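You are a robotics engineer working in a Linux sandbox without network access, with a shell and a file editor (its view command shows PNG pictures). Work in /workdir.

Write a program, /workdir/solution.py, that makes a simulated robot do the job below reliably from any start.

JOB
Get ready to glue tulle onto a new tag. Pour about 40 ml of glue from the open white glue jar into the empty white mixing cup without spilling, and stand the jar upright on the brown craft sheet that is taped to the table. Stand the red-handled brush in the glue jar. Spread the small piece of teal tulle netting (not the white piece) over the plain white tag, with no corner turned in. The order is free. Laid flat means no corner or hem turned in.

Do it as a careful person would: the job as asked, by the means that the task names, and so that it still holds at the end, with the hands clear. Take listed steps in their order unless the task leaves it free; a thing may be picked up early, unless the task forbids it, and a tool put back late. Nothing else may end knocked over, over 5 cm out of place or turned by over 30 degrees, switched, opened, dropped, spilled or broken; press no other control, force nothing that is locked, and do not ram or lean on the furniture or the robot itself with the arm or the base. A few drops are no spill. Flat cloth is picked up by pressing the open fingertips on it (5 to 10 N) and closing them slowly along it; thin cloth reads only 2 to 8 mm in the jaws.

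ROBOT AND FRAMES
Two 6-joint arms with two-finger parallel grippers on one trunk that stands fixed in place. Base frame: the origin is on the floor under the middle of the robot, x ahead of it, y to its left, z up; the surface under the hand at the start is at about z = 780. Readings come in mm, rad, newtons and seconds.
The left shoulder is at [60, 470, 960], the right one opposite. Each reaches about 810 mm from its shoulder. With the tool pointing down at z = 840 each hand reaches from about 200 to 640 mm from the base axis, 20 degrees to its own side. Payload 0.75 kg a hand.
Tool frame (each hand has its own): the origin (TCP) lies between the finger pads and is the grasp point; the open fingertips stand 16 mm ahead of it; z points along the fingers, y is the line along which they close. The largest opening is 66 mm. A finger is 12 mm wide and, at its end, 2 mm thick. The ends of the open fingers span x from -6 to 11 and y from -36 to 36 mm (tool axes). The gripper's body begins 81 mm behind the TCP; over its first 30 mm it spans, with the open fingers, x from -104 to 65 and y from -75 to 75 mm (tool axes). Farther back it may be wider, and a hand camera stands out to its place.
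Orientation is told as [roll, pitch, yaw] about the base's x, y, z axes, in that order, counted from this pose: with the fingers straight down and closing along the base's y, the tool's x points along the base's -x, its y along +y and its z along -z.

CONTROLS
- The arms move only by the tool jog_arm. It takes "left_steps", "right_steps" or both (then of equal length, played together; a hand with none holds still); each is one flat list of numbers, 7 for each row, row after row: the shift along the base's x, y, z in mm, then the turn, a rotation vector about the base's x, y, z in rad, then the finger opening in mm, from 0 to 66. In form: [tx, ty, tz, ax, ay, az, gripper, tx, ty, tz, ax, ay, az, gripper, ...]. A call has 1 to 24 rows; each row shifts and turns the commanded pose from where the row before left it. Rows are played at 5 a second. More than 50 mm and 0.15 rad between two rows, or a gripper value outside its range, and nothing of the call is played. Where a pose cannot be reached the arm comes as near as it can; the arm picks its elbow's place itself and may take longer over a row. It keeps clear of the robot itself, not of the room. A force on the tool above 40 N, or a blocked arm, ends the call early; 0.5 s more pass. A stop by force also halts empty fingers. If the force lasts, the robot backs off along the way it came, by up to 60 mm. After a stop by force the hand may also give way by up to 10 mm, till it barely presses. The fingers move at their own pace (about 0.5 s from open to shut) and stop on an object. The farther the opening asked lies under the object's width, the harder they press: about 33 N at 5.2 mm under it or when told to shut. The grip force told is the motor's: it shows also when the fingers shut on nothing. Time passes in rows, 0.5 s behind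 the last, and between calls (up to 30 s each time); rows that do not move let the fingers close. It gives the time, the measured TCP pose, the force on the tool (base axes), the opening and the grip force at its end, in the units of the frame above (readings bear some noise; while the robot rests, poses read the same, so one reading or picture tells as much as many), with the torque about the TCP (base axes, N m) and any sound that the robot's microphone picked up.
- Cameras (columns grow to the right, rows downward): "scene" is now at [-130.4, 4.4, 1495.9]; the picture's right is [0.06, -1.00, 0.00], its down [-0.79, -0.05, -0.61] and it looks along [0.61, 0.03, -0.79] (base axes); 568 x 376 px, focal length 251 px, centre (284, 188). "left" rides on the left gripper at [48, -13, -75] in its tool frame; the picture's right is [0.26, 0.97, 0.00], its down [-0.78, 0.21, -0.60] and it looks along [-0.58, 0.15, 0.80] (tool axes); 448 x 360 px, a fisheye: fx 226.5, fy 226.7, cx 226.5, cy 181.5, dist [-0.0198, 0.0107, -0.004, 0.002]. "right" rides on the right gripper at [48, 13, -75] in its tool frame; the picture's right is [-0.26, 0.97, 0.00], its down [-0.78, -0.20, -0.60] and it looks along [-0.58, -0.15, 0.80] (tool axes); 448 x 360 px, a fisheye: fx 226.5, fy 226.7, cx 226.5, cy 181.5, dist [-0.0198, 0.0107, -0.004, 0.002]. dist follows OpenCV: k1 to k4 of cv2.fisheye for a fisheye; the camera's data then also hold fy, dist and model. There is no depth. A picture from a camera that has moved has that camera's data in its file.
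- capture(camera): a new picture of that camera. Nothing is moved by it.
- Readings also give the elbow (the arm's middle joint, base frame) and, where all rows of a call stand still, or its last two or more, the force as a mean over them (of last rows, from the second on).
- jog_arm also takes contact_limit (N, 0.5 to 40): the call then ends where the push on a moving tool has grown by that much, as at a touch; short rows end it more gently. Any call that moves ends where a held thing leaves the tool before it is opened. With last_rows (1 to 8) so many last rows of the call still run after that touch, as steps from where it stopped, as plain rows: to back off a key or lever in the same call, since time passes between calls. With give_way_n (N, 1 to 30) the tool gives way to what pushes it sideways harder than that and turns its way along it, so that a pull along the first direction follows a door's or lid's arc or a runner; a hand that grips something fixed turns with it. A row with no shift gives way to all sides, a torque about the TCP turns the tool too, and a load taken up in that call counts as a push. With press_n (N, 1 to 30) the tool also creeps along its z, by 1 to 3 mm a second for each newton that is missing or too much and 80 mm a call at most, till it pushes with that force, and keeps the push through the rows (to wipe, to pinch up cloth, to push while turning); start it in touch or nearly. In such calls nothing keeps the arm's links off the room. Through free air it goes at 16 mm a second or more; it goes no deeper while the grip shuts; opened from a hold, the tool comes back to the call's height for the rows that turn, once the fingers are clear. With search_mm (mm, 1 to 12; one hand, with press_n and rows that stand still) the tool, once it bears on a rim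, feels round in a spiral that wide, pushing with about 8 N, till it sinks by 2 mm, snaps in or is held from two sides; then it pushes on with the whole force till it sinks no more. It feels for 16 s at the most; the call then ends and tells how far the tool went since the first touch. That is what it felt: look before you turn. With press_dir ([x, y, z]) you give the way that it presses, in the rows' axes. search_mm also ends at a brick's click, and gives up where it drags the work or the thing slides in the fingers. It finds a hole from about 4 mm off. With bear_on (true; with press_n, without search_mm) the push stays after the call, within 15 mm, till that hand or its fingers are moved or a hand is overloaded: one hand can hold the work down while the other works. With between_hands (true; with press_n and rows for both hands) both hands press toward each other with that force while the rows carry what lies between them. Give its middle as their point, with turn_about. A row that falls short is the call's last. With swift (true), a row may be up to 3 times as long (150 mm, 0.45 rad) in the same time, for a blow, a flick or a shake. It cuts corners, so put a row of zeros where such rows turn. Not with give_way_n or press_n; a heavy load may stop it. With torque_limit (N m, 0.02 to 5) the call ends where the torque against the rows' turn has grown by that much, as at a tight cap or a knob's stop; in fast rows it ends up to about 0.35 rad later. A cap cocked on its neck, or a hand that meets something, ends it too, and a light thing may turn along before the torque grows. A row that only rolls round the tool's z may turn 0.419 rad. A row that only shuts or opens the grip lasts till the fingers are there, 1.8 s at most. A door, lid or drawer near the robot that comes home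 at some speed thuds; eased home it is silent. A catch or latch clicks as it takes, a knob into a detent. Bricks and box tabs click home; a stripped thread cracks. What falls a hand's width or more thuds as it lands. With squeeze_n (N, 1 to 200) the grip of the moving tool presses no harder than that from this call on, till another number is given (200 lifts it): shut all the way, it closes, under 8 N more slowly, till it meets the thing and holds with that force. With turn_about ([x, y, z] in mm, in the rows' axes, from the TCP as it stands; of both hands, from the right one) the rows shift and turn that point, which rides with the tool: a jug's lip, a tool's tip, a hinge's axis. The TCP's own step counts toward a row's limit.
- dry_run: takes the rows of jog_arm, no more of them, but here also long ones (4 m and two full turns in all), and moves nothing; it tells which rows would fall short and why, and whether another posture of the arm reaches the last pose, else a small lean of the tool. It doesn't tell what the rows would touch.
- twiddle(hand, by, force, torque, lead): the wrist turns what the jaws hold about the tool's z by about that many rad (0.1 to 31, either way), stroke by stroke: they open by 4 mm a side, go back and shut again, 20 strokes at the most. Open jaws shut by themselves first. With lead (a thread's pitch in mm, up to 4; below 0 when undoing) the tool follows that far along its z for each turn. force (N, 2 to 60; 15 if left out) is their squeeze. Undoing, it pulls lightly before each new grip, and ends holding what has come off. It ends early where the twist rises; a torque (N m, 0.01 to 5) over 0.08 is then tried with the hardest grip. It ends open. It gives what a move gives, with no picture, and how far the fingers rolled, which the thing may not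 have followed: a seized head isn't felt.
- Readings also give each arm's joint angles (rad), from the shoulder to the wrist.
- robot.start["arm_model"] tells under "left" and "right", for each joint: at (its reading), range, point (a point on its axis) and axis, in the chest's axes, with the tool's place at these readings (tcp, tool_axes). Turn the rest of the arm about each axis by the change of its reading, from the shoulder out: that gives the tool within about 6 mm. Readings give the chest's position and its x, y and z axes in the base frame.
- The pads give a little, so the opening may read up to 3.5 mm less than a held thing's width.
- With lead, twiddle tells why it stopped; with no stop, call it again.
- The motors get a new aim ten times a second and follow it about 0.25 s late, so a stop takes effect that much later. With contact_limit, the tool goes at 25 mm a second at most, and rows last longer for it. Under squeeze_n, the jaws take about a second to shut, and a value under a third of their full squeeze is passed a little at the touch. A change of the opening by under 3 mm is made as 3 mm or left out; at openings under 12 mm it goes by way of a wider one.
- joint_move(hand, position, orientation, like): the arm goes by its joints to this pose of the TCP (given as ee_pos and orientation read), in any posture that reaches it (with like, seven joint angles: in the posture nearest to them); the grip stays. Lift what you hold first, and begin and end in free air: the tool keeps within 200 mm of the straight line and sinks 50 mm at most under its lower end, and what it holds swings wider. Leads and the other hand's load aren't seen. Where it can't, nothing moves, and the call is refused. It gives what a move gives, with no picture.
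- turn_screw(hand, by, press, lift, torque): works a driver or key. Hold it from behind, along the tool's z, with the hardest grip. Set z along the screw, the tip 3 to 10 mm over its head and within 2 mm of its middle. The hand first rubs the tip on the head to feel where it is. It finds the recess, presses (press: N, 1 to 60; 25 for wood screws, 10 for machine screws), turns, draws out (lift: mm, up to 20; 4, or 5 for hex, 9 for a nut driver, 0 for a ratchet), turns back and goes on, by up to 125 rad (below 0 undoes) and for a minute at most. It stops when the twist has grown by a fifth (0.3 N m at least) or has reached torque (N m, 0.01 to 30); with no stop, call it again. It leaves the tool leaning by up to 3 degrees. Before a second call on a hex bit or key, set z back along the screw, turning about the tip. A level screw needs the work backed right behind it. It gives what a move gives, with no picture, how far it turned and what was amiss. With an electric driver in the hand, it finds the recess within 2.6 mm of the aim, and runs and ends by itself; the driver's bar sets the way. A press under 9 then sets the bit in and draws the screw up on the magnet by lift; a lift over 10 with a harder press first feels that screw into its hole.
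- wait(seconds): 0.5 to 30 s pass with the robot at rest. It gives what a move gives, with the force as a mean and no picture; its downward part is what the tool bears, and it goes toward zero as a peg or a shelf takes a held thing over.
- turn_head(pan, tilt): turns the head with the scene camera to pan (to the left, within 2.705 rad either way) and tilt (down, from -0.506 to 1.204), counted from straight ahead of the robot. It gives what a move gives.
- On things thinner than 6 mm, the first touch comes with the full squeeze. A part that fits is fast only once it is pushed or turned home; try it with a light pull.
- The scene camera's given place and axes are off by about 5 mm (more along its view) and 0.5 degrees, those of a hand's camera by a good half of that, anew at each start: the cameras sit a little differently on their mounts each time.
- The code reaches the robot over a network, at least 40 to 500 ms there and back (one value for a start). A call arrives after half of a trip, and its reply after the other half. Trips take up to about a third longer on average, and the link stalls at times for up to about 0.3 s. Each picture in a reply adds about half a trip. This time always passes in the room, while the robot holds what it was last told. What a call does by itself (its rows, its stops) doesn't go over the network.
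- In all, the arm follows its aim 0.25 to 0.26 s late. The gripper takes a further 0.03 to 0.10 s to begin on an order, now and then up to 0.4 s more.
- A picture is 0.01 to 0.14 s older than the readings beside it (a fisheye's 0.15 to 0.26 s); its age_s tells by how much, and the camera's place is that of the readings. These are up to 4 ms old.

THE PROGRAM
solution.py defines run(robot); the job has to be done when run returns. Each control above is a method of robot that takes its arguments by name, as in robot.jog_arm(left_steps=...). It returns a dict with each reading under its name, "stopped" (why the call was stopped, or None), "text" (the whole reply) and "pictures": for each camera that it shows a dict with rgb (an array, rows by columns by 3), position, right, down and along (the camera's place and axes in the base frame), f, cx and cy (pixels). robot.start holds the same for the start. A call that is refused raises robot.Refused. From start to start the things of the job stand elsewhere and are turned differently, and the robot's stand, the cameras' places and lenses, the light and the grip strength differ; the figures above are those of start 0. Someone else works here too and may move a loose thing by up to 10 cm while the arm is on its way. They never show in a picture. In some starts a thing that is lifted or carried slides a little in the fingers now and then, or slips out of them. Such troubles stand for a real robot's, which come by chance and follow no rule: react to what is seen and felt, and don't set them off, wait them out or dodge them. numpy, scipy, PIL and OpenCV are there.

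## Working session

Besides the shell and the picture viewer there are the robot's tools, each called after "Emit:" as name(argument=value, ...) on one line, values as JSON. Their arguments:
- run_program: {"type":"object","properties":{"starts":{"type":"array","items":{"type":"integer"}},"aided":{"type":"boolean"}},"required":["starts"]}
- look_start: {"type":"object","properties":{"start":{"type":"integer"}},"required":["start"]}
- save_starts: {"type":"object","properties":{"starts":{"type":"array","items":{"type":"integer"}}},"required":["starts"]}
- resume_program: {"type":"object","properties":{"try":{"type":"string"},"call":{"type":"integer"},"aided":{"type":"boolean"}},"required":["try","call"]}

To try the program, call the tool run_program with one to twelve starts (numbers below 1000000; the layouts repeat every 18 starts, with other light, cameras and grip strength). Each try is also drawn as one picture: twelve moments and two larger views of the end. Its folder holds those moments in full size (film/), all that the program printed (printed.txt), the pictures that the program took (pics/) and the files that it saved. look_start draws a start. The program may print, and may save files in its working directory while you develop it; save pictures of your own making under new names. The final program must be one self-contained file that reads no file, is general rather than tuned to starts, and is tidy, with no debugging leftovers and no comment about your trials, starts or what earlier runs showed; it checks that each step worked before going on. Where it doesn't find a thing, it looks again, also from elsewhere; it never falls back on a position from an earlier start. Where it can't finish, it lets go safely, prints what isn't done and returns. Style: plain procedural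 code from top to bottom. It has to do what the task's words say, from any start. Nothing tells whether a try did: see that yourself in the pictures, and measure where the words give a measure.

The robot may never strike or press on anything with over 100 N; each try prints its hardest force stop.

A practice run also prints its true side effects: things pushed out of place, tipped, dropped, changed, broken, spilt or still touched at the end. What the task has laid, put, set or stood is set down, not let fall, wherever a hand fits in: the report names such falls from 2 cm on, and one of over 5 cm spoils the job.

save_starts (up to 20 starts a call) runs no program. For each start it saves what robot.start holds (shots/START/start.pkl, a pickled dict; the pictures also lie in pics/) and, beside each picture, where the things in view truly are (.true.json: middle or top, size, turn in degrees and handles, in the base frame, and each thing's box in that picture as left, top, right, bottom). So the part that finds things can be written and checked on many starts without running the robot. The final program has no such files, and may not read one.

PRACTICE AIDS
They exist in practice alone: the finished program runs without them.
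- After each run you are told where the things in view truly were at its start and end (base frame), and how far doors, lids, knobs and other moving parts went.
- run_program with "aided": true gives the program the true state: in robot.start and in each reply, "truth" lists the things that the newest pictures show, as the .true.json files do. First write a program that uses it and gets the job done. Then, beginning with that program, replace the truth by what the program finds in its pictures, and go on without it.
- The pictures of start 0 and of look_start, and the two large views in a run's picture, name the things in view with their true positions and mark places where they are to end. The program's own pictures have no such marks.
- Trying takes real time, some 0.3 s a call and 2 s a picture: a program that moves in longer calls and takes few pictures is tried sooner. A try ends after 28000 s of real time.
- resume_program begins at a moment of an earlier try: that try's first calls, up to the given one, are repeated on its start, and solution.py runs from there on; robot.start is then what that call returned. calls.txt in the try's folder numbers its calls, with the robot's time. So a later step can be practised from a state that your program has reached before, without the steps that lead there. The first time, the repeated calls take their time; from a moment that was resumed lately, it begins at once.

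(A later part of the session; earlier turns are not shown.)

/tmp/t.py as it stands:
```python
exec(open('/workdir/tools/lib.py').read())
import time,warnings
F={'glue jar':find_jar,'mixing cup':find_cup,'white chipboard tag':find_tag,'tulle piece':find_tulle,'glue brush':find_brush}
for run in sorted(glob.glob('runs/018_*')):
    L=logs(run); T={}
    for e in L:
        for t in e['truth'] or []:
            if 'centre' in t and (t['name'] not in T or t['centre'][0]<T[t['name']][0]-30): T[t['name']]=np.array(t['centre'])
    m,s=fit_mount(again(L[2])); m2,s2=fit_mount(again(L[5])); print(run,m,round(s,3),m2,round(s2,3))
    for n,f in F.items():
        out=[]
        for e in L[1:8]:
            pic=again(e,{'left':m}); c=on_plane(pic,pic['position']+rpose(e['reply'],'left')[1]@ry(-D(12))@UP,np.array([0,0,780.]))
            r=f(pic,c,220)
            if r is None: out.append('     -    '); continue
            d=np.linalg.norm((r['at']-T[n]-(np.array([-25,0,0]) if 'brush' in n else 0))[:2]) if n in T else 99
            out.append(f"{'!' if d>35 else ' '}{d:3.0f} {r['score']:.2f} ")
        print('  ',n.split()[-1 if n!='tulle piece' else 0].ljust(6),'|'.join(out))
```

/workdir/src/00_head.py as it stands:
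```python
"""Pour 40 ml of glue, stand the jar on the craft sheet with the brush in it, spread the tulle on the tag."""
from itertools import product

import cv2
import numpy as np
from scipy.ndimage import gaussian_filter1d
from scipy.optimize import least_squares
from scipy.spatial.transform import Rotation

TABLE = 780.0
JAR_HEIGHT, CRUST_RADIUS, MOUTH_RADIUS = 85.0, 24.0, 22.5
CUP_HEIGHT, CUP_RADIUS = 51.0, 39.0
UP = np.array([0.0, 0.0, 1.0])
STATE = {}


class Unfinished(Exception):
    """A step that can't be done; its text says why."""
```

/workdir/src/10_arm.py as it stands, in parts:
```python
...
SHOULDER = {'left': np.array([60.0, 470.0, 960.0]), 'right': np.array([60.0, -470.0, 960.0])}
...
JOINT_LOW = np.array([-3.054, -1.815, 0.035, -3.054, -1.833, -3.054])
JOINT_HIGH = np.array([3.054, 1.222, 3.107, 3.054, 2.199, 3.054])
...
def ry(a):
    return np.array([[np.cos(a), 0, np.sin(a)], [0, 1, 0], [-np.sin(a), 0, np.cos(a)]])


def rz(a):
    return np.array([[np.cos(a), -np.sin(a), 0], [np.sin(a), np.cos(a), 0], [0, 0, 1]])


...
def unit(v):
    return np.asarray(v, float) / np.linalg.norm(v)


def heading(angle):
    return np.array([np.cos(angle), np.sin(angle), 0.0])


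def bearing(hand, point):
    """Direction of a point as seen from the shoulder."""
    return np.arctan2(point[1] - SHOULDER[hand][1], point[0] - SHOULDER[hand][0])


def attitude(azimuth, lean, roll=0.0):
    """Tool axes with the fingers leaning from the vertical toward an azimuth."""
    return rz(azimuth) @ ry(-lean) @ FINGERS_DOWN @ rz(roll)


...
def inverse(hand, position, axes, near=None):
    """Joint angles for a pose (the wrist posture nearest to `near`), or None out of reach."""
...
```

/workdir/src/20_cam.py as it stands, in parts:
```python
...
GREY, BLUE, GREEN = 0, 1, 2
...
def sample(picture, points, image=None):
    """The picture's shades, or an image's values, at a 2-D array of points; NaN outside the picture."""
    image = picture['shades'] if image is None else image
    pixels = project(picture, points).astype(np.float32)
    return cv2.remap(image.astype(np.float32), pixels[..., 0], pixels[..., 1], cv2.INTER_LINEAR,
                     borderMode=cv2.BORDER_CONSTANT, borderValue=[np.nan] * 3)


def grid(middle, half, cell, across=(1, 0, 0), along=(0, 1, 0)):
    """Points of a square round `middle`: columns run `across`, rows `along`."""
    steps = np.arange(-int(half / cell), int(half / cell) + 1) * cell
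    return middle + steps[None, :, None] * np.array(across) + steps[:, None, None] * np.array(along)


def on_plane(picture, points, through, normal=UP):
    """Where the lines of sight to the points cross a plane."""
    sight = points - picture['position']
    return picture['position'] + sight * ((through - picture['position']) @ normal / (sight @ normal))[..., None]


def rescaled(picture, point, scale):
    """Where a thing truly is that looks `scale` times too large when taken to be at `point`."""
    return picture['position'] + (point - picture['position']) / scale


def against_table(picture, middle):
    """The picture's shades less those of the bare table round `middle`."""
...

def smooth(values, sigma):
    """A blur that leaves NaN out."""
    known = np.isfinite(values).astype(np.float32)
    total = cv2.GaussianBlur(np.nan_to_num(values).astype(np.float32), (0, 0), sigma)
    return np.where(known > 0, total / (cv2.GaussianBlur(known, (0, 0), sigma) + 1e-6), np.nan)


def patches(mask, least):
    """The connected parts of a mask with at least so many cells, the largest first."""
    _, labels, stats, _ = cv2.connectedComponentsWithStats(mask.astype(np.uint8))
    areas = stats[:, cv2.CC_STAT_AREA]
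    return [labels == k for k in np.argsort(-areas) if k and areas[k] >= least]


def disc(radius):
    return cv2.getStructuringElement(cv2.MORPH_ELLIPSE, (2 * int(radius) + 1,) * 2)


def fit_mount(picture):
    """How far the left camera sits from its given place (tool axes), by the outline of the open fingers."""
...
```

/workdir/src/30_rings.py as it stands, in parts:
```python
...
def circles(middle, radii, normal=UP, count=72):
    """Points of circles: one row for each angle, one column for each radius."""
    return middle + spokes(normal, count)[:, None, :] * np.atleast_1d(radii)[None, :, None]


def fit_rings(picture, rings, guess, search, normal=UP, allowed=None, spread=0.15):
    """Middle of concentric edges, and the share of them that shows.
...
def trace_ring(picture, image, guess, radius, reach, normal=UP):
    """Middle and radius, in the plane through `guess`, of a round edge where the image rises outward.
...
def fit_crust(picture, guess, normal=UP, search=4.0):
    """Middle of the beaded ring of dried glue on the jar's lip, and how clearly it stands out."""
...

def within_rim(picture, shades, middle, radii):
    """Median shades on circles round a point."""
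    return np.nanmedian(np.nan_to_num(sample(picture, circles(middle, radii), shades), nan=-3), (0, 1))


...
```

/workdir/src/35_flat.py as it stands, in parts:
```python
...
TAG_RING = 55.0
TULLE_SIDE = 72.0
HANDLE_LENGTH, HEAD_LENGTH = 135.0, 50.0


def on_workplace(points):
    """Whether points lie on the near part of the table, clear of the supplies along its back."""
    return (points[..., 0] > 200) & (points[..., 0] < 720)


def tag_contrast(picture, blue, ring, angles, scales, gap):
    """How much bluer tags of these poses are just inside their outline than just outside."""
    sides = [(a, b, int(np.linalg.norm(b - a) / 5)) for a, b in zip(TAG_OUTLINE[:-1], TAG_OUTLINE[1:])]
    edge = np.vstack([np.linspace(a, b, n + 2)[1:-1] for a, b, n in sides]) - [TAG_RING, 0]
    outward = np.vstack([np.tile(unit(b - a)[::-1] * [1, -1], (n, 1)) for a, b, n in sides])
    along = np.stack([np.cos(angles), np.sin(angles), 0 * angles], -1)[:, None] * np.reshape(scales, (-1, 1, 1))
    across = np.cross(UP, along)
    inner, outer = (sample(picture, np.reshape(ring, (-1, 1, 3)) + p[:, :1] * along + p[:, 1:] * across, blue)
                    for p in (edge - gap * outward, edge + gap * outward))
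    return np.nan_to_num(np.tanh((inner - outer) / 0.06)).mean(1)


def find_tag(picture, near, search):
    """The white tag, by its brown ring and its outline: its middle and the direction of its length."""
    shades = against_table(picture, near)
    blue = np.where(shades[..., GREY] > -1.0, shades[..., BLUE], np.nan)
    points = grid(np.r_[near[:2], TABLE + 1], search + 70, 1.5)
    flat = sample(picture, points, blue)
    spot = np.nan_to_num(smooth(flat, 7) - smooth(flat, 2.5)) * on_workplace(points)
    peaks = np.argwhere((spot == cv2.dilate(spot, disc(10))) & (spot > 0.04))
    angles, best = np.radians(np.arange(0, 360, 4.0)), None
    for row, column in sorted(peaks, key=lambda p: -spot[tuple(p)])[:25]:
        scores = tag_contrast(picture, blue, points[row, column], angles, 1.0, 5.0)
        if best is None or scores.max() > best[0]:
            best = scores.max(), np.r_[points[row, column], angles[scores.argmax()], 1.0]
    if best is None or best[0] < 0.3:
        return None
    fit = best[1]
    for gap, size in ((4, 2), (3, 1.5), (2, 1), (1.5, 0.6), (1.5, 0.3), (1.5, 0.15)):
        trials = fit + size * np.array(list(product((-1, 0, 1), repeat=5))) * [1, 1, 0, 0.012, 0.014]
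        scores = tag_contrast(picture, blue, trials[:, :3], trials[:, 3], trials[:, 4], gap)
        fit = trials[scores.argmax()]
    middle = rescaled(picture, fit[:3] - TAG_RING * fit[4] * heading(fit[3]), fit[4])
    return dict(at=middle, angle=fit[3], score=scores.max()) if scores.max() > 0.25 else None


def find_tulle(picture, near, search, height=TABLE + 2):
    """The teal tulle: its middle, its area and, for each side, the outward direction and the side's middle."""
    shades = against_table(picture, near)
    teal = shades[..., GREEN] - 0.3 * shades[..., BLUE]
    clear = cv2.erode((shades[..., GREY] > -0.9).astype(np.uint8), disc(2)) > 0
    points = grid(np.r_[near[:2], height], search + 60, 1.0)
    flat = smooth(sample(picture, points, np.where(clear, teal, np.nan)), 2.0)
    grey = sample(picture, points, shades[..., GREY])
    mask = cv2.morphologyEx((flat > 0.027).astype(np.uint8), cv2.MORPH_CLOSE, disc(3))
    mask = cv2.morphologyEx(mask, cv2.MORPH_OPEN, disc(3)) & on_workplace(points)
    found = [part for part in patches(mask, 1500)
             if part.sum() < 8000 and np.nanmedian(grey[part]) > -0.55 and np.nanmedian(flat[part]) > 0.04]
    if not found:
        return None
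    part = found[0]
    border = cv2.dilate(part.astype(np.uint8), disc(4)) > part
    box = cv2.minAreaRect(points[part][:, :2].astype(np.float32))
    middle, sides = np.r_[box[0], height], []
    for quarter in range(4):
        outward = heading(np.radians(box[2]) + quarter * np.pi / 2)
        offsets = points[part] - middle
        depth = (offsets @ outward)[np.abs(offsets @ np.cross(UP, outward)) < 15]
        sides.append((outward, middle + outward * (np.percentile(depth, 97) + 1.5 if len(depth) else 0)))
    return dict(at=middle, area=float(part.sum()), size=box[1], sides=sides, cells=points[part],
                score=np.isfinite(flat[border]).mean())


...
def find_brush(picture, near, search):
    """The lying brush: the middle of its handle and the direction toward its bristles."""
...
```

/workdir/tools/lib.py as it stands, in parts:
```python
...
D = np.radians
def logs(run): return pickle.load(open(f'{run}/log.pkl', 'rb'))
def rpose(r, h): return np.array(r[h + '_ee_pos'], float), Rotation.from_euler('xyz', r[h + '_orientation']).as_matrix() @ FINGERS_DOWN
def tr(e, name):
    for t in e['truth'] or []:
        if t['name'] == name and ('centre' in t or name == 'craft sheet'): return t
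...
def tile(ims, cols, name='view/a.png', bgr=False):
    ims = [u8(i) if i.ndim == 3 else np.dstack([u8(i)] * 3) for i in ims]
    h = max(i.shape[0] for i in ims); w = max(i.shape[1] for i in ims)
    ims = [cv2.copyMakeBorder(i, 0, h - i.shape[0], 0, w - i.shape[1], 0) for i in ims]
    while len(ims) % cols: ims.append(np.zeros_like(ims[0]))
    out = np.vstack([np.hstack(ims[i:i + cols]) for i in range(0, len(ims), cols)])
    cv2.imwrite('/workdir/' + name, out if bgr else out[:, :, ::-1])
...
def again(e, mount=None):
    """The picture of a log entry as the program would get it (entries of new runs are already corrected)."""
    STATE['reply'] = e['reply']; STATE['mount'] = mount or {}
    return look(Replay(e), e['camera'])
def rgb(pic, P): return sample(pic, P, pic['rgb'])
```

View /workdir/view/a.png

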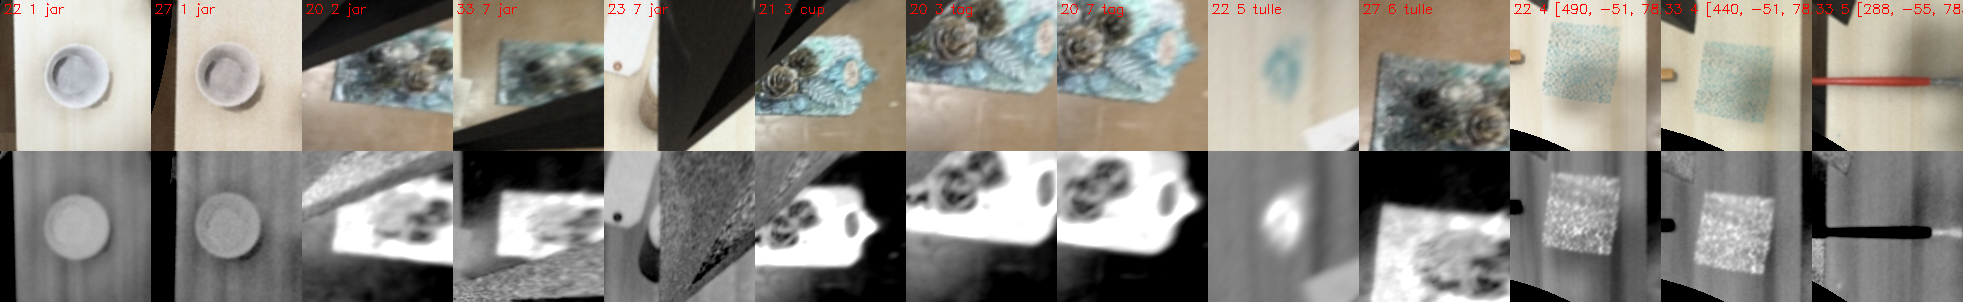

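```bash
cd /workdir && cat > /tmp/t3.py <<'EOF'
exec(open('/workdir/tools/lib.py').read())
for n in ('glue jar','mixing cup'):
  print(n,'   dist off | cupring cupshare dz | mouth dz crust | blue teal')
  for run in sorted(glob.glob('runs/018_*')):
    L=logs(run); T={}
    for e in L:
        for t in e['truth'] or []:
            if 'centre' in t: T[t['name']]=np.array(t['centre'])
    for e in L[1:9]:
        pic=again(e); top=np.r_[T[n][:2],865 if 'jar' in n else 831]
        v=sample(pic,circles(top,[45]))[...,0]; sh=against_table(pic,top); v=sample(pic,circles(top,[42,20]),sh)[...,0]
        if not (v[:,0]>-1.1).mean()>0.9 or e['tag'] in ('tag','brush','tulle','sheet'): continue
        blue=np.where(sh[...,0]>-1.25,np.clip(sh[...,1],-0.03,0.3),np.nan)
        c,s=fit_rings(pic,[(-blue,39,0.01)],on_plane(pic,top,UP*831),35,spread=0.15); c2,r2,s2=trace_ring(pic,-blue,c,39,3)
        j,m=fit_rings(pic,[(sh[...,0],22.5,0.03)],on_plane(pic,top,UP*865),35,spread=0.15); _,cr=fit_crust(pic,j)
        k=within_rim(pic,sh,top if 0 else (j if 'jar' in n else c),[5,10,15]); d=top-pic['position']
        print(f"{run[-2:]} {e['tag']:6}{np.linalg.norm(d):4.0f} {np.degrees(np.arccos(-unit(d)[2])):3.0f} | {s:.2f} {s2:.2f} {c[2]-831:4.0f} | {m:.2f} {j[2]-865:4.0f} {cr:.2f} | {k[1]:5.2f} {k[2]-0.3*k[1]:6.3f}")
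EOF
python3 /tmp/t3.py
```

```text
glue jar    dist off | cupring cupshare dz | mouth dz crust | blue teal
20 cup    178  35 | 0.39 0.47  -24 | 0.80    0 0.36 |  0.00  0.022
20 jar70  158  10 | 0.65 0.88  -20 | 0.72    8 0.35 |  0.05  0.011
21 A      335  32 | 0.44 0.62  -42 | 0.64   21 0.13 |  0.05  0.008
21 jar70  158  10 | 0.55 0.50  -20 | 0.55   11 0.37 | -0.01  0.019
22 jar70  159  10 | 0.55 0.88  -25 | 0.72    4 0.30 | -0.00  0.005
23 A      341  33 | 0.36 0.35   -8 | 0.53    7 0.07 |  0.00  0.004
23 B      269  20 | 0.53 0.42  -15 | 0.60   12 0.14 |  0.06  0.002
23 jar70  158  10 | 0.57 0.60  -20 | 0.69    8 0.27 |  0.04  0.003
26 A      338  32 | 0.38 0.38   -8 | 0.47   40 0.11 |  0.05  0.005
27 A      342  33 | 0.12 0.34   23 | 0.70    7 0.09 | -0.04 -0.010
27 jar70  157  10 | 0.61 0.82  -20 | 0.73    8 0.32 |  0.01 -0.000
29 A      319  27 | 0.46 0.54  -25 | 0.65   14 0.11 |  0.05  0.005
29 B      415  53 | 0.25 0.55  -46 | 0.55   -6 0.07 |  0.04  0.020
29 cup    252  51 | 0.35 0.68  -25 | 0.72    8 0.09 |  0.04  0.019
29 jar70  157  10 | 0.53 0.78  -20 | 0.63   11 0.32 |  0.01  0.015
33 B      286  26 | 0.49 0.48   -7 | 0.65   19 0.10 |  0.06  0.014
33 jar70  157  10 | 0.60 0.61  -10 | 0.69   15 0.31 |  0.05  0.015
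34 jar70  158  10 | 0.55 0.57  -31 | 0.59   -4 0.30 |  0.03  0.020
35 B      322  38 | 0.24 0.46  -47 | 0.79   12 0.12 | -0.05  0.034
35 jar70  157  10 | 0.59 0.75  -25 | 0.66    0 0.29 |  0.06  0.012
mixing cup    dist off | cupring cupshare dz | mouth dz crust | blue teal
20 B      334  31 | 0.58 0.68  -15 | 0.53   35 0.15 |  0.10  0.008
20 cup    185  14 | 0.74 1.00    0 | 0.59  -19 0.09 |  0.13  0.002
20 jar70  237  37 | 0.62 0.88   14 | 0.47  -25 0.02 |  0.11  0.004
21 B      340  32 | 0.66 0.97   14 | 0.41   35 0.05 |  0.13 -0.003
21 cup    201  14 | 0.75 1.00    5 | 0.54    8 0.14 |  0.13 -0.002
22 A      325  10 | 0.60 1.00    8 | 0.45   40 0.09 |  0.09 -0.008
22 B      380  41 | 0.59 0.84   -7 | 0.47   35 0.09 |  0.10 -0.004
22 cup    205  13 | 0.70 1.00    5 | 0.53    4 0.06 |  0.10 -0.006
23 A      323   7 | 0.64 0.97    8 | 0.46   40 0.07 |  0.11 -0.011
23 B      356  36 | 0.62 0.90    7 | 0.43   12 0.03 |  0.11 -0.008
23 cup    202  13 | 0.72 1.00    5 | 0.52   12 0.02 |  0.12 -0.007
26 A      326  11 | 0.61 0.75    8 | 0.46   34 0.04 |  0.12 -0.005
26 B      328  30 | 0.69 0.85    7 | 0.44  -13 0.05 |  0.11 -0.001
27 A      322   8 | 0.56 1.00    8 | 0.45   40 0.06 |  0.04 -0.022
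27 B      349  35 | 0.65 0.88    7 | 0.39   35 0.04 |  0.10 -0.011
27 cup    206  13 | 0.73 1.00    0 | 0.53    4 0.04 |  0.12 -0.009
29 B      438  49 | 0.60 0.97   -7 | 0.38    0 0.05 |  0.10  0.002
29 cup    196  13 | 0.75 1.00    0 | 0.57   15 0.04 |  0.13  0.001
33 cup    193  14 | 0.73 1.00    9 | 0.54    0 0.04 |  0.14 -0.002
34 A      354  26 | 0.64 0.93   -8 | 0.45   40 0.06 |  0.14  0.004
34 B      298  16 | 0.66 1.00    7 | 0.51   35 0.08 |  0.14  0.005
34 cup    196  13 | 0.72 1.00    0 | 0.55    0 0.09 |  0.15  0.004
35 A      367  30 | 0.65 1.00    0 | 0.39   40 0.06 |  0.13  0.002
35 B      291   8 | 0.68 0.97   14 | 0.50   35 0.09 |  0.15  0.002
35 cup    203  13 | 0.74 0.98    5 | 0.55    4 0.07 |  0.16  0.002
```

```bash
cd /workdir && cat > /tmp/v.py <<'EOF'
exec(open('/workdir/tools/lib.py').read())
R=[[],[],[],[]]
for run in sorted(glob.glob('runs/018_*'))[:8]:
    L=logs(run); t=np.array(tr(L[0],'craft sheet')['top'])
    pic=again(L[0]); G=grid(np.array([700,70,780.]),440,4.0); sh=against_table(pic,np.array([420,100,780.])); f=sample(pic,G,sh)
    R[0].append(rgb(pic,G)); R[1].append(180+f[...,0]*120+f[...,1]*400)
    pic=again(L[3]); G=grid(t+[-60,90,0],165,1.5); f=sample(pic,G); R[2].append(rgb(pic,G))
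    g=f[...,0]; R[3].append(np.sqrt(smooth((smooth(g,0.7)-smooth(g,2.5))**2,3))*4000)
tile(sum(R,[]),8)
EOF
python3 /tmp/v.py
```

```text
(no output)
```

View /workdir/view/a.png

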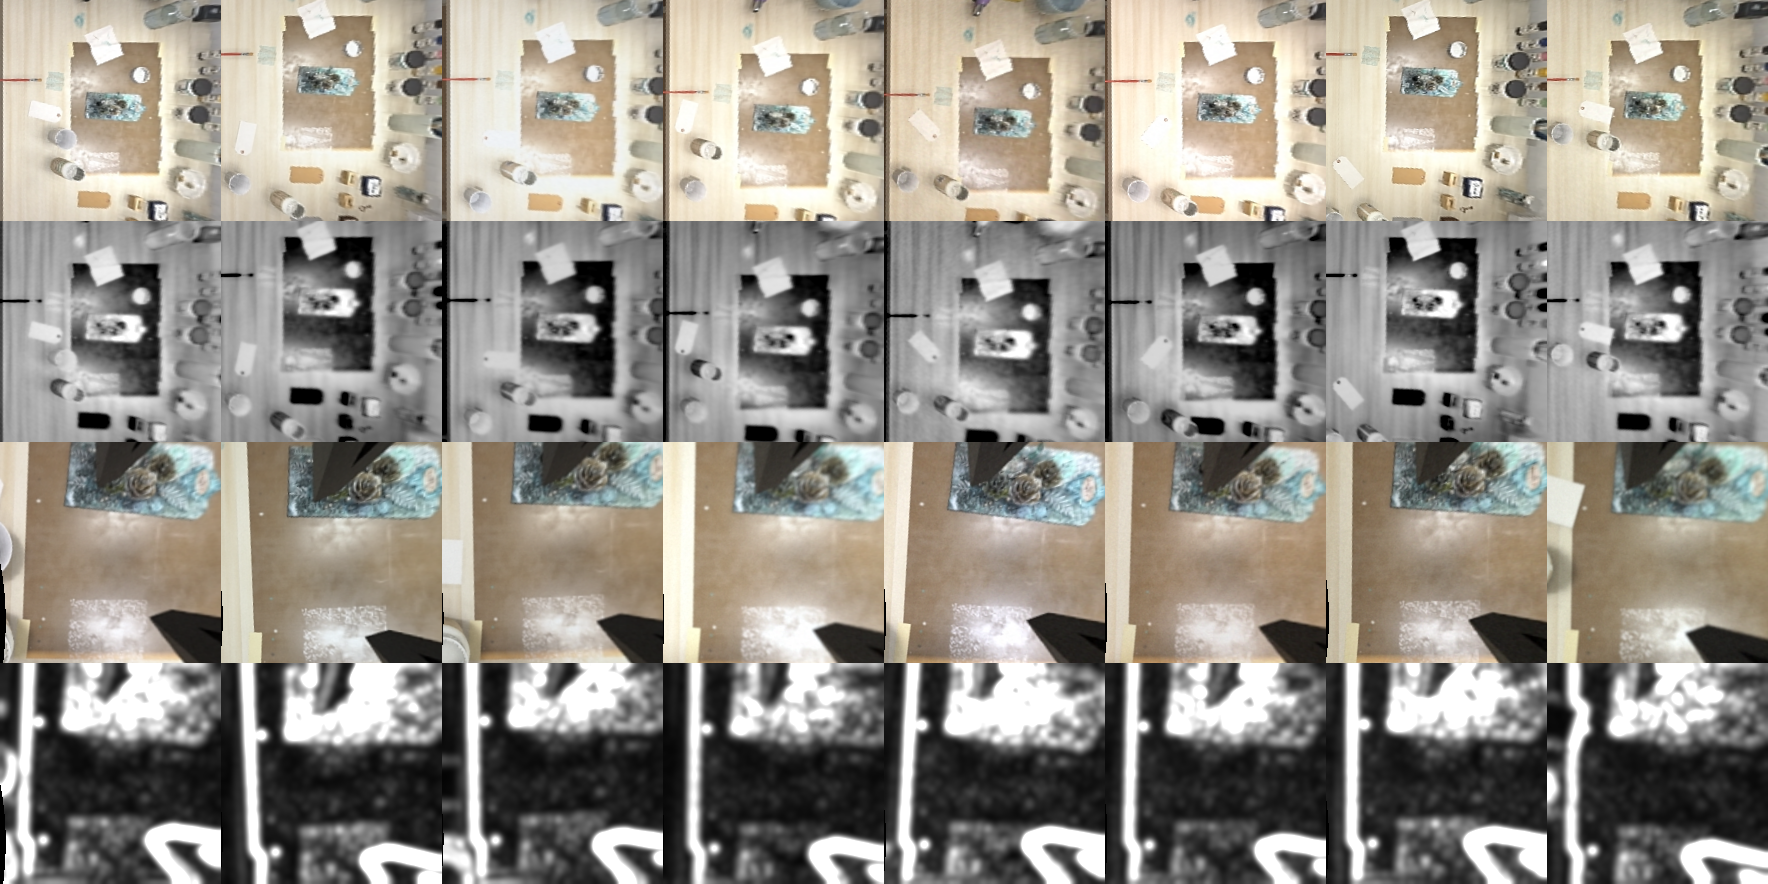

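```bash
cd /workdir && python3 - <<'EOF'
s=open('src/30_rings.py').read()
s=s[:s.index('def within_rim')]+'''def inside_rim(picture, shades, middle):
    """Median shades round the middle of a rim."""
    return np.median(np.nan_to_num(sample(picture, circles(middle, [5, 10, 15]), shades), nan=-3), (0, 1))


def blueness(shades):
    """Blue over red, without the black robot and the teal things."""
    return np.where((shades[..., GREY] > -1.25) & ~(smooth(teal(shades), 2) > 0.05), shades[..., BLUE], np.nan)


def find_cup(picture, near, search):
    """The middle of the cup's rim: a clean round edge that is bluer inside."""
    shades = against_table(picture, near)
    outward = -np.clip(blueness(shades), -0.03, 0.3)
    guess = np.r_[near[:2], TABLE + CUP_HEIGHT]
    middle, _ = fit_rings(picture, [(outward, CUP_RADIUS, 0.01)], guess, search, allowed=on_workplace, spread=0.125)
    middle, radius, share = trace_ring(picture, outward, middle, CUP_RADIUS, 3)
    middle = rescaled(picture, middle, radius / CUP_RADIUS)
    score = inside_rim(picture, shades, middle)[BLUE] + 0.15 * share
    if share < 0.55 or score < 0.165 or fit_crust(picture, on_plane(picture, middle, middle + 20 * UP))[1] > 0.22:
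        return None
    return dict(at=middle, score=score)


def find_jar(picture, near, search):
    """The middle of the jar's mouth: a pale ring, darker inside and less blue outside."""
    shades = against_table(picture, near)
    guess = np.r_[near[:2], TABLE + JAR_HEIGHT]
    cup = find_cup(picture, near, search + 60)

    def allowed(points):
        clear = not cup or np.linalg.norm(points - on_plane(picture, cup['at'], guess), axis=2) > 45
        return on_workplace(points) & clear

    grey = np.where(smooth(teal(shades), 4) > 0.05, np.nan, shades[..., GREY])
    rings = [(grey, MOUTH_RADIUS, 0.03), (-np.clip(blueness(shades), -0.1, 0.15), 31.0, 0.01)]
    middle, score = fit_rings(picture, rings, guess, search, allowed=allowed, spread=0.1)
    middle, share = fit_rings(picture, rings[:1], middle, 5, spread=0.075)
    return dict(at=middle, score=score + share) if score > 0.28 and share > 0.45 else None


def measure_glue(picture, rim):
    """Millilitres in the cup, from the size of the pool's edge, and the share of that edge that shows."""
    shades = picture['shades']
    outward = shades[..., BLUE] - 0.15 * shades[..., GREY]
    plane = rim - 36 * UP
    middle, _ = fit_rings(picture, [(outward, 28.0, 0.01)], plane, 7, spread=0.2)
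    scale = (picture['position'] - plane)[2] / (picture['position'] - middle)[2]
    middle, radius, share = trace_ring(picture, outward, on_plane(picture, middle, plane), 28.0 * scale, 2.5)
    levels = np.arange(-10, CUP_DEPTH, 0.25)
    radii = CUP_FLOOR + CUP_FLARE * levels
    over_rim = (picture['position'] - rim)[2]
    level = max(0.0, np.interp(radius / (over_rim + 36), radii / (over_rim + CUP_DEPTH - levels), levels))
    top = CUP_FLOOR + CUP_FLARE * level
    return np.pi * level * (CUP_FLOOR ** 2 + CUP_FLOOR * top + top ** 2) / 3000, share


'''
open('src/30_rings.py','w').write(s)
s=open('src/20_cam.py').read()
s=s.replace('''def smooth(values''','''def teal(shades):
    return shades[..., GREEN] - 0.3 * shades[..., BLUE]


def on_workplace(points):
    """Whether points lie on the near part of the table, clear of the supplies along its back."""
    return (points[..., 0] > 200) & (points[..., 0] < 740)


def smooth(values''')
open('src/20_cam.py','w').write(s)
s=open('src/35_flat.py').read()
a=s.index('def on_workplace'); b=s.index('def tag_contrast'); s=s[:a]+s[b:]
s=s.replace("blue = np.where(shades[..., GREY] > -1.0, shades[..., BLUE], np.nan)","blue = np.where(shades[..., GREY] > -1.0, blueness(shades), np.nan)")
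s=s.replace("""    teal = shades[..., GREEN] - 0.3 * shades[..., BLUE]
""","").replace("np.where(clear, teal, np.nan)), 2.0)","np.where(clear, teal(shades), np.nan)), 2.0)")
s=s.replace("""    mask = cv2.morphologyEx((flat > 0.027).astype(np.uint8), cv2.MORPH_CLOSE, disc(3))
    mask = cv2.morphologyEx(mask, cv2.MORPH_OPEN, disc(3)) & on_workplace(points)
    found = [part for part in patches(mask, 1500)
             if part.sum() < 8000 and np.nanmedian(grey[part]) > -0.55 and np.nanmedian(flat[part]) > 0.04]
    if not found:
        return None
    part = found[0]
    border = cv2.dilate(part.astype(np.uint8), disc(4)) > part
""","""    mask = cv2.morphologyEx((flat > 0.025).astype(np.uint8), cv2.MORPH_CLOSE, disc(3))
    mask = cv2.morphologyEx(mask, cv2.MORPH_OPEN, disc(3)) & on_workplace(points)
    for part in patches(mask, 1800):
        border = cv2.dilate(part.astype(np.uint8), disc(5)) > part
        whole = np.isfinite(flat[border]).mean()
        if (part.sum() < 8000 and whole > 0.6 and np.nanmedian(flat[part]) > 0.033
                and np.nanpercentile(grey[part], 10) > -0.8 and np.nanstd(grey[part]) < 0.2):
            break
    else:
        return None
""").replace("""cells=points[part],
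                score=np.isfinite(flat[border]).mean())""","score=whole * min(1.0, part.sum() / 4500))")
s+='''def find_sheet(picture):
    """The craft sheet: its middle, the directions of its sides and half their lengths."""
    points = grid(np.array([650.0, 50.0, TABLE]), 520, 4.0)
    flat = sample(picture, points, against_table(picture, np.array([420.0, 100.0])))
    brown = (flat[..., BLUE] + 0.3 * flat[..., GREY] < -0.17) & (flat[..., GREY] > -1.0) & (points[..., 0] > 330)
    for part in patches(cv2.morphologyEx(brown.astype(np.uint8), cv2.MORPH_OPEN, disc(2)), 1500):
        middle, size, angle = cv2.minAreaRect(points[part][:, :2].astype(np.float32))
        if 260 < min(size) < 400 and 420 < max(size) < 600:
            axes = np.array([heading(np.radians(angle)), heading(np.radians(angle + 90))])
            return dict(at=np.r_[middle, TABLE], axes=axes, half=np.array(size) / 2)
    return None


def sheet_margin(sheet, points):
    """How far points lie inside the sheet's edge."""
    return (sheet['half'] - np.abs((points - sheet['at']) @ sheet['axes'].T)).min(-1)


def find_bare_spot(picture, sheet, near):
    """The smoothest place for the jar that is well inside the sheet and in easy reach, or None."""
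    points = grid(near, 200, 1.5)
    grey = sample(picture, points, against_table(picture, near)[..., GREY])
    grey[grey < -1.1] = np.nan
    texture = np.sqrt(smooth((smooth(grey, 0.7) - smooth(grey, 2.5)) ** 2, 3))
    foot = disc(36).astype(np.float32)
    clutter = cv2.filter2D(np.nan_to_num(np.minimum(texture, 0.04), nan=0.04), -1, foot / foot.sum())
    distance = np.linalg.norm((points - SHOULDER['left'])[..., :2], axis=2)
    cost = np.where((sheet_margin(sheet, points) > 58) & (distance < 680), clutter + distance / 60000, np.inf)
    place = np.unravel_index(cost.argmin(), cost.shape)
    return dict(at=points[place], score=-clutter[place]) if np.isfinite(cost[place]) and clutter[place] < 0.014 else None


'''
open('src/35_flat.py','w').write(s)
s=open('src/00_head.py').read()
s=s.replace("CUP_HEIGHT, CUP_RADIUS = 51.0, 39.0\n","CUP_HEIGHT, CUP_RADIUS = 51.0, 39.0\nCUP_DEPTH, CUP_FLOOR, CUP_FLARE = 49.0, 27.0, 0.22\n")
open('src/00_head.py','w').write(s)
s=open('/tmp/t.py').read()
s=s.replace("m,s=fit_mount(again(L[2])); m2,s2=fit_mount(again(L[5])); print(run,m,round(s,3),m2,round(s2,3))","""m,s=fit_mount(again(L[2])); sc=again(L[0]); sh=find_sheet(sc); S=np.array(tr(L[0],'craft sheet')['top']); sp=find_bare_spot(again(L[3],{'left':m}),sh,S+[-100,110,0]); b=find_brush(sc,np.array([330,-50,0.]),200); t=find_tulle(sc,np.array([450,-50,0.]),200)
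    print(run[-2:],'sheet',sh['at']-S,sh['half'],'spot',sp and (sp['at']-S,round(float(sp['score']),4)),'brush',b and (b['at']-T['glue brush'],b['along']),'tulle',t and t['at']-T['tulle piece'])""").replace("'     -    '","'   -    '").replace("""{d:3.0f} {r['score']:.2f} ""","""{d:3.0f} {100*r['score']:3.0f}""")
open('/tmp/t.py','w').write(s)
EOF
python3 /tmp/t.py 2>&1 | sed 's/array//g; s/   -    /-/g'
```

```text
20 sheet [-17.2  -9.5   0. ] [176.7 264.6] spot (([-121.,  101.,    0.]), -0.0069) brush None tulle [170.5  77.1  -1. ]
   jar    -|-|-|-|-|-|   9 122
   cup    -|  13  20|-|-|-|   8  25|   5  27
   tag    -|   9  52|-|-|  11  65|   6  82|-
   tulle  -|  14  51|  21  92|   6 100|  24  54|  15  40|!219  65
   brush  -|-|-|-|   5 100|   8 100|-
21 sheet [ -2. -12.   0.] [268. 182.] spot (([-110.5,  107. ,    0. ]), -0.0073) brush None tulle [203.4  71.5  -1. ]
   jar      11 104|-|-|-|-|-|-
   cup       6  24|  11  27|-|-|-|-|   9  28
   tag       6  57|   4  62|!320  40|-|-|   9  75|-
   tulle  -|-|  15  78|   3 100|   4  43|-|-
   brush  -|-|-|-|   5 100|-|-
22 sheet [ 24. -10.   0.] [274. 186.] spot (([-103.,   98.,    0.]), -0.0067) brush None tulle [181.6 134.1  -1. ]
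   jar    -|  17  77|-|-|-|   8 124|-
   cup      16  24|  15  17|-|-|-|-|   5  25
   tag      21  25|  20  50|!241  49|-|!227  39|   3  73|!217  29
   tulle  -|-|  14  96|  10 100|  12  42|!210  66|-
   brush  -|-|-|-|  11 100|-|-
23 sheet [  5.1 -14.1   0. ] [179.5 270.2] spot (([-86.5, 108.5,   0. ]), -0.0064) brush None tulle None
   jar       6  94|   6 101|-|-|-|   8 122|-
   cup       4  26|   9  23|-|-|-|-|   3  27
   tag      11  61|   5  64|!306  35|!419  27|-|   3  79|   6  63
   tulle  -|!197  31|-|!215  63|  19  40|-|-
   brush  -|-|-|-|-|-|-
26 sheet [4.7 5.3 0. ] [179.2 270.3] spot (([-100. ,  108.5,    0. ]), -0.0082) brush None tulle [ 106.8 -230.    -1. ]
   jar    ! 38  86|-|-|-|-
   cup       3  24|  15  24|-|-|-
   tag       8  56|   6  67|-|-|  13  61
   tulle  -|!190  44|  13  97|   5 100|  25  55
   brush  -|-|-|-|   4 100
Traceback (most recent call last):
  File "/tmp/t.py", line 9, in <module>
    m,s=fit_mount(again(L[2])); sc=again(L[0]); sh=find_sheet(sc); S=np.(tr(L[0],'craft sheet')['top']); sp=find_bare_spot(again(L[3],{'left':m}),sh,S+[-100,110,0]); b=find_brush(sc,np.([330,-50,0.]),200); t=find_tulle(sc,np.([450,-50,0.]),200)
                                                                                                                 ~~~~~~~~~~~~~~^^^^^^^^^^^^^^^^^^^^^^^^^^^^^^^^^^^^^^^^^^
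  File "/workdir/src/35_flat.py", line 124, in find_bare_spot
    cost = np.where((sheet_margin(sheet, points) > 58) & (distance < 680), clutter + distance / 60000, np.inf)
                     ~~~~~~~~~~~~^^^^^^^^^^^^^^^
  File "/workdir/src/35_flat.py", line 112, in sheet_margin
    return (sheet['half'] - np.abs((points - sheet['at']) @ sheet['axes'].T)).min(-1)
            ~~~~~^^^^^^^^
TypeError: 'NoneType' object is not subscriptable
```

```bash
cd /workdir && python3 - <<'EOF'
s=open('src/35_flat.py').read()
a=s.index('def find_sheet'); b=s.index('def sheet_margin')
s=s[:a]+'''def find_sheet(picture):
    """The craft sheet, a rectangle that is browner than the table round it: its middle and its axes."""
    shades = against_table(picture, np.array([420.0, 100.0]))
    brown = np.clip(-shades[..., BLUE] - 0.3 * shades[..., GREY], 0, 0.25)
    inner, outer = (tuple(int(v) for v in (2 * SHEET_HALF + rim) / 4) for rim in (0, 50))
    core = tuple(int(v) for v in (2 * SHEET_HALF - 50) / 4)
    best = dict(score=0.0)
    for angle in np.radians(np.arange(-90, 90, 3.0)):
        axes = np.array([heading(angle), heading(angle + np.pi / 2)])
        points = grid(np.array([650.0, 50.0, TABLE]), 600, 4.0, *axes)
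        flat = np.nan_to_num(sample(picture, points, brown), nan=0.1)
        sums = [cv2.boxFilter(flat, -1, size, normalize=False) for size in (core, inner, outer)]
        score = ((sums[1] - sums[0]) / (np.prod(inner) - np.prod(core))
                 - (sums[2] - sums[1]) / (np.prod(outer) - np.prod(inner)))
        place = np.unravel_index(score.argmax(), score.shape)
        if score[place] > best['score']:
            best = dict(at=points[place], axes=axes, score=score[place])
    return best if best['score'] > 0.075 else None


'''+s[b:]
s=s.replace("(sheet['half'] -","(SHEET_HALF -").replace("TULLE_SIDE = 72.0\n","TULLE_SIDE = 72.0\nSHEET_HALF = np.array([170.0, 260.0])\n")
s=s.replace("""    return dict(at=middle, angle=fit[3], score=scores.max()) if""","""    face = sample(picture, grid(middle, 28, 4, 2 * heading(fit[3]), heading(fit[3] + np.pi / 2)), shades); DBG.append(np.r_[np.nanpercentile(face[...,0],[20,50]),np.nanpercentile(face[...,1],[20,50]),np.nanmedian(teal(face)),np.nanmedian(sample(picture, circles(fit[:3],[4,5,6]),shades),(0,1)),fit[4]]) # DEV
    return dict(at=middle, angle=fit[3], score=scores.max()) if""")
s=s.replace("""    box = cv2.minAreaRect(points[part]""","""    DBG.append(np.r_[part.sum()/1000,whole,np.nanpercentile(flat[part],[50,90]),np.nanpercentile(grey[part],[10,50]),np.nanstd(grey[part]),np.nanmedian(grey[border]),np.nanpercentile(sample(picture,points,shades[...,1])[border],[25])]) # DEV
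    box = cv2.minAreaRect(points[part]""")
open('src/35_flat.py','w').write(s)
EOF
cat > /tmp/t4.py <<'EOF'
exec(open('/workdir/tools/lib.py').read())
DBG=[]; np.set_printoptions(precision=3)
F={'white chipboard tag':find_tag,'tulle piece':find_tulle}
res={(n,k):[] for n in F for k in (0,1)}
for run in sorted(glob.glob('runs/018_*')):
    L=logs(run); T={}
    for e in L:
        for t in e['truth'] or []:
            if 'centre' in t and (t['name'] not in T or t['centre'][0]<T[t['name']][0]-30): T[t['name']]=np.array(t['centre'])
    sh=find_sheet(again(L[0])); S=np.array(tr(L[0],'craft sheet')['top']); print(run[-2:],(sh['at']-S)[:2],sh['axes'][0][:2],round(float(sh['score']),3),end='; ')
    for n,f in F.items():
        for e in L[1:8]:
            pic=again(e); c=on_plane(pic,pic['position']+rpose(e['reply'],'left')[1]@ry(-D(12))@UP,np.array([0,0,780.]))
            r=f(pic,c,220)
            if r is not None and n in T: res[n,int(np.linalg.norm((r['at']-T[n])[:2])<40)].append(np.r_[DBG[-1],r['score']])
for (n,k),v in res.items():
    print('\n',n,k,len(v)); v=np.array(v)
    print(np.percentile(v,[0,10,50,90,100],axis=0) if k else v[:12])
EOF
python3 /tmp/t4.py
```

```text
20 [-14.  -4.] [1. 0.] 0.114; 21 [ 8. -4.] [1. 0.] 0.092; 22 [42.  8.] [1. 0.] 0.085; 23 [10. -2.] [1. 0.] 0.099; 26 [10. 14.] [1. 0.] 0.084; 27 [34. 20.] [1. 0.] 0.089; 29 [-640.  184.] [1. 0.] 0.101; 33 [-627.873  227.106] [ 0.999 -0.052] 0.095; 34 [-622.43   280.963] [ 0.999 -0.052] 0.097; 35 [34.  8.] [1. 0.] 0.091; 
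 white chipboard tag 0 16
[[-0.695 -0.501 -0.089  0.139  0.036 -0.505 -0.224 -0.103  1.04   0.255]
 [-0.162 -0.126 -0.013  0.048  0.022 -0.702 -0.172 -0.083  1.036  0.398]
 [-1.266 -0.762 -0.014  0.15   0.039 -0.6   -0.285 -0.128  0.98   0.487]
 [-0.842 -0.496  0.085  0.159  0.042 -0.252 -0.113 -0.063  0.964  0.391]
 [-1.276 -0.78  -0.069  0.06   0.013 -0.841 -0.217 -0.114  0.996  0.347]
 [ 0.079  0.105  0.092  0.11  -0.001 -0.575 -0.165 -0.094  1.041  0.266]
 [-1.089 -0.662 -0.032  0.159  0.034 -0.536 -0.158 -0.062  0.926  0.501]
 [-0.227 -0.051 -0.017  0.002  0.005 -0.308  0.013  0.021  1.048  0.395]
 [-0.47  -0.008  0.007  0.038  0.006 -0.495 -0.12  -0.021  0.999  0.355]
 [-1.099 -0.685 -0.022  0.164  0.029 -0.547 -0.206 -0.099  1.     0.373]
 [-0.845 -0.449  0.136  0.215  0.043 -0.241 -0.056 -0.046  0.998  0.376]
 [-1.194 -0.526  0.024  0.077 -0.007 -0.541 -0.083 -0.084  1.009  0.257]]

 white chipboard tag 1 38
[[-1.402 -0.016 -0.015  0.028 -0.011 -0.769 -0.379 -0.24   0.935  0.252]
 [-0.19   0.047  0.035  0.076 -0.005 -0.489 -0.288 -0.199  0.965  0.452]
 [ 0.064  0.097  0.08   0.09  -0.001 -0.332 -0.183 -0.135  1.     0.613]
 [ 0.116  0.146  0.094  0.101  0.003 -0.175 -0.095 -0.084  1.039  0.773]
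 [ 0.131  0.209  0.125  0.132  0.012 -0.127 -0.07  -0.068  1.067  0.841]]

 tulle piece 0 5
[[ 7.447  0.658  0.056  0.1   -0.644 -0.466  0.157 -0.524 -0.011  0.658]
 [ 5.414  0.662  0.049  0.082 -0.659 -0.498  0.154 -0.549 -0.026  0.662]
 [ 2.108  0.667  0.045  0.08  -0.749 -0.5    0.176 -0.493  0.078  0.312]
 [ 6.832  0.632  0.052  0.087 -0.635 -0.394  0.178 -0.522  0.046  0.632]
 [ 3.935  0.717  0.046  0.097 -0.585 -0.424  0.146 -0.479  0.016  0.627]]

 tulle piece 1 36
[[ 1.825  0.653  0.033  0.043 -0.478 -0.379  0.027 -0.404 -0.056  0.275]
 [ 2.56   0.689  0.034  0.044 -0.421 -0.284  0.029 -0.304 -0.034  0.402]
 [ 4.142  1.     0.04   0.052 -0.191 -0.14   0.055 -0.082 -0.009  0.891]
 [ 4.879  1.     0.046  0.067 -0.13  -0.086  0.126 -0.011  0.013  1.   ]
 [ 5.27   1.     0.051  0.074 -0.108 -0.062  0.149  0.02   0.027  1.   ]]
```

```bash
cd /workdir && python3 - <<'EOF'
import re
s=open('src/35_flat.py').read()
s=''.join(l for l in s.splitlines(True) if '# DEV' not in l)
a=s.index('def find_sheet')
s=s[:a]+'''def find_sheet(picture):
    """Roughly the middle of the brown craft sheet."""
    points = grid(np.array([700.0, 50.0, TABLE]), 520, 4.0)
    flat = sample(picture, points, against_table(picture, np.array([420.0, 100.0])))
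    brown = (flat[..., BLUE] + 0.3 * flat[..., GREY] < -0.17) & (flat[..., GREY] > -1.0) & (points[..., 0] > 400)
    for part in patches(cv2.morphologyEx(brown.astype(np.uint8), cv2.MORPH_OPEN, disc(2)), 1000):
        return np.percentile(points[part], [2, 98], axis=0).mean(0)
    return None


def find_bare_spot(picture, near, search):
    """A place for the jar in easy reach: smooth and brown all over a disc well wider than its foot."""
    points = grid(np.r_[near[:2], TABLE], search + 55, 1.5)
    flat = sample(picture, points, against_table(picture, near))
    grey = np.where(flat[..., GREY] > -1.1, flat[..., GREY], np.nan)
    texture = np.sqrt(smooth((smooth(grey, 0.7) - smooth(grey, 2.5)) ** 2, 3))
    foot = disc(38) / disc(38).sum()
    clutter = cv2.filter2D(np.nan_to_num(np.minimum(texture, 0.04), nan=0.04), -1, foot)
    brown = cv2.filter2D((flat[..., BLUE] + 0.3 * grey < -0.12).astype(np.float32), -1, foot)
    distance = np.linalg.norm((points - SHOULDER['left'])[..., :2], axis=2)
    fits = (brown > 0.6) & (clutter < 0.012) & (distance < 690) & (points[..., 0] > 450)
    cost = np.where(fits, clutter - 0.004 * brown + distance / 50000, np.inf)
    place = np.unravel_index(cost.argmin(), cost.shape)
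    return dict(at=points[place], score=-cost[place]) if fits.any() else None


'''
s=s.replace("SHEET_HALF = np.array([170.0, 260.0])\n","")
s=s.replace("""    return dict(at=middle, angle=fit[3], score=scores.max()) if scores.max() > 0.25 else None
""","""    lighter = tag_contrast(picture, shades[..., GREY], fit[:3], fit[3:4], fit[4], 8.0)[0]
    ring = np.median(sample(picture, circles(fit[:3], [4, 5, 6]), shades[..., GREEN]))
    return dict(at=middle, angle=fit[3], score=scores.max()) if scores.max() > 0.28 and lighter > 0.1 and ring < -0.04 else None
""")
s=s.replace('''def tag_contrast(picture, blue, ring, angles, scales, gap):
    """How much bluer tags of these poses are just inside their outline than just outside."""''','''def tag_contrast(picture, image, ring, angles, scales, gap):
    """How much higher an image is just inside the outlines of tags in these poses than just outside."""''').replace("p[:, 1:] * across, blue)","p[:, 1:] * across, image)")
s=s.replace("""        if (part.sum() < 8000 and whole > 0.6 and np.nanmedian(flat[part]) > 0.033
                and np.nanpercentile(grey[part], 10) > -0.8 and np.nanstd(grey[part]) < 0.2):""","""        if (part.sum() < 8000 and np.nanmedian(flat[part]) > 0.032
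                and (whole > 0.9 or whole > 0.6 and np.nanmedian(grey[part]) > -0.33)):""")
open('src/35_flat.py','w').write(s)
s=open('/tmp/t.py').read()
s=re.sub(r"sh=find_sheet.*\n.*\n","sh=find_sheet(sc); S=np.array(tr(L[0],'craft sheet')['top']); sp=find_bare_spot(again(L[3],{'left':m}),S+[-100,110,0],150); print(run[-2:],'sheet',sh-S,'spot',sp and (sp['at']-S,round(float(sp['score']),4)))\n",s)
s=s.replace("        print('  ',n.split()","        if '!' in ''.join(out) or out[{'glue jar':6,'mixing cup':6,'white chipboard tag':5,'tulle piece':3,'glue brush':4}[n]%len(out)].strip()=='-': print('  ',n.split()")
open('/tmp/t.py','w').write(s)
EOF
python3 /tmp/t.py 2>&1 | sed 's/array//g; s/   -    /-/g'
cat > /tmp/k.py <<'EOF'
exec(open('/workdir/tools/lib.py').read())
def lip_height(tilt): return 831 + 12 + np.interp(np.degrees(tilt), [0, 30, 45, 60, 75, 90], [85, 66, 42, 27, 17, 10])
for cup in [(250,500),(271,485),(287,153),(260,60),(491,174),(580,100),(425,441),(580,450),(350,300),(330,580)]:
    out=[]
    for off in (-110,-90,-70,-55,-40):
        az=bearing('left',np.array(cup))+D(off); q=None; Q=[]
        for t in D(np.arange(0,101,5)):
            RJ=rz(az)@ry(t); p=np.r_[cup,lip_height(t)]+RJ@[-28,0,-5]; q=inverse('left',p,RJ@attitude(0,D(45),np.pi),q)
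            if q is None: break
            Q.append(q)
        if len(Q)<21: out.append(f'reach{5*len(Q)}'.ljust(16)); continue
        Q=np.array(Q); out.append(f"m{np.degrees(np.minimum(Q-JOINT_LOW,JOINT_HIGH-Q).min()):3.0f} s{np.degrees(abs(Q[:,4]).min()):3.0f} j{np.degrees(abs(np.diff(Q,axis=0)).max()):3.0f} ")
    print(cup,'|'.join(out))
EOF
python3 /tmp/k.py
```

```text
20 sheet [-10.  -8.   0.] spot (([-119.5,  101. ,    0. ]), -0.0159)
21 sheet [  2. -14.   0.] spot (([-109. ,  108.5,    0. ]), -0.017)
   jar      11 104|-|-|-|-|-|-
22 sheet [ 26. -12.   0.] spot (([-109. ,   96.5,    0. ]), -0.0158)
   jar    -|  17  77|-|-|-|   8 124|-
   tag    -|  20  50|-|-|-|   3  73|!217  29
23 sheet [ 10. -12.   0.] spot (([-92.5, 108.5,   0. ]), -0.0154)
   jar       6  94|   6 101|-|-|-|   8 122|-
   brush  -|-|-|-|-|-|-
26 sheet [10.  8.  0.] spot (([-115.,  107.,    0.]), -0.0171)
   jar    ! 38  86|-|-|-|-
27 sheet [18. -6.  0.] spot (([-118.,  107.,    0.]), -0.017)
   tag       7  42|  11  58|!227  49|-|  10  33|   5  77|-
29 sheet [ -6. -10.   0.] spot (([-115.,  104.,    0.]), -0.0183)
33 sheet [ 14.  -10.4   0. ] spot (([-91., 107.,   0.]), -0.0152)
   jar    -|   4 113|-|-|-|-|-
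   tulle  -|   7 100|!241  63|   2 100|  23  36|-|   8  98
   brush  -|-|-|-|-|-|-
34 sheet [16. -8.  0.] spot (([-71.5, 113. ,   0. ]), -0.0159)
   jar    -|  13 120|-|-|-|  11 107|-
35 sheet [ 22. -12.   0.] spot (([-116.5,  122. ,    0. ]), -0.0172)
   jar    -|  18 126|-|-|-|   7 114|-
   tag    -|  22  54|  12  46|!281  30|  17  70|  14  84|  13  64
   tulle  -|  29  62|  24  82|  14 100|  19  75|  21  39|! 36  83
(250, 500) m 21 s 53 j 10 |m 19 s 57 j  9 |m 16 s 59 j  9 |m 13 s 59 j  9 |m  8 s 58 j 10 
(271, 485) m 23 s 52 j 10 |m 21 s 56 j  9 |m 18 s 58 j  8 |m 14 s 58 j  9 |m 10 s 56 j 10 
(287, 153) m 29 s 55 j  7 |m 39 s 62 j  6 |m 30 s 61 j  6 |m 21 s 54 j  7 |m 13 s 43 j 10 
(260, 60) m 22 s 60 j  6 |m 32 s 68 j  5 |m 23 s 66 j  6 |m 11 s 56 j  7 |m -2 s 43 j  9 
(491, 174) reach0          |m 20 s 77 j  5 |m  3 s 72 j  7 |reach85         |reach80         
(580, 100) reach0          |reach0          |reach0          |reach25         |reach35         
(425, 441) m 31 s 54 j  7 |m 37 s 60 j  6 |m 32 s 60 j  6 |m 24 s 54 j  7 |m 16 s 44 j 10 
(580, 450) reach0          |m 20 s 77 j  5 |m  4 s 72 j  6 |reach90         |reach80         
(350, 300) m 33 s 52 j  8 |m 34 s 58 j  6 |m 29 s 58 j  6 |m 24 s 54 j  7 |m 18 s 45 j 10 
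(330, 580) m 31 s 51 j  8 |m 29 s 56 j  7 |m 25 s 57 j  7 |m 20 s 55 j  8 |m 15 s 47 j  9 
```

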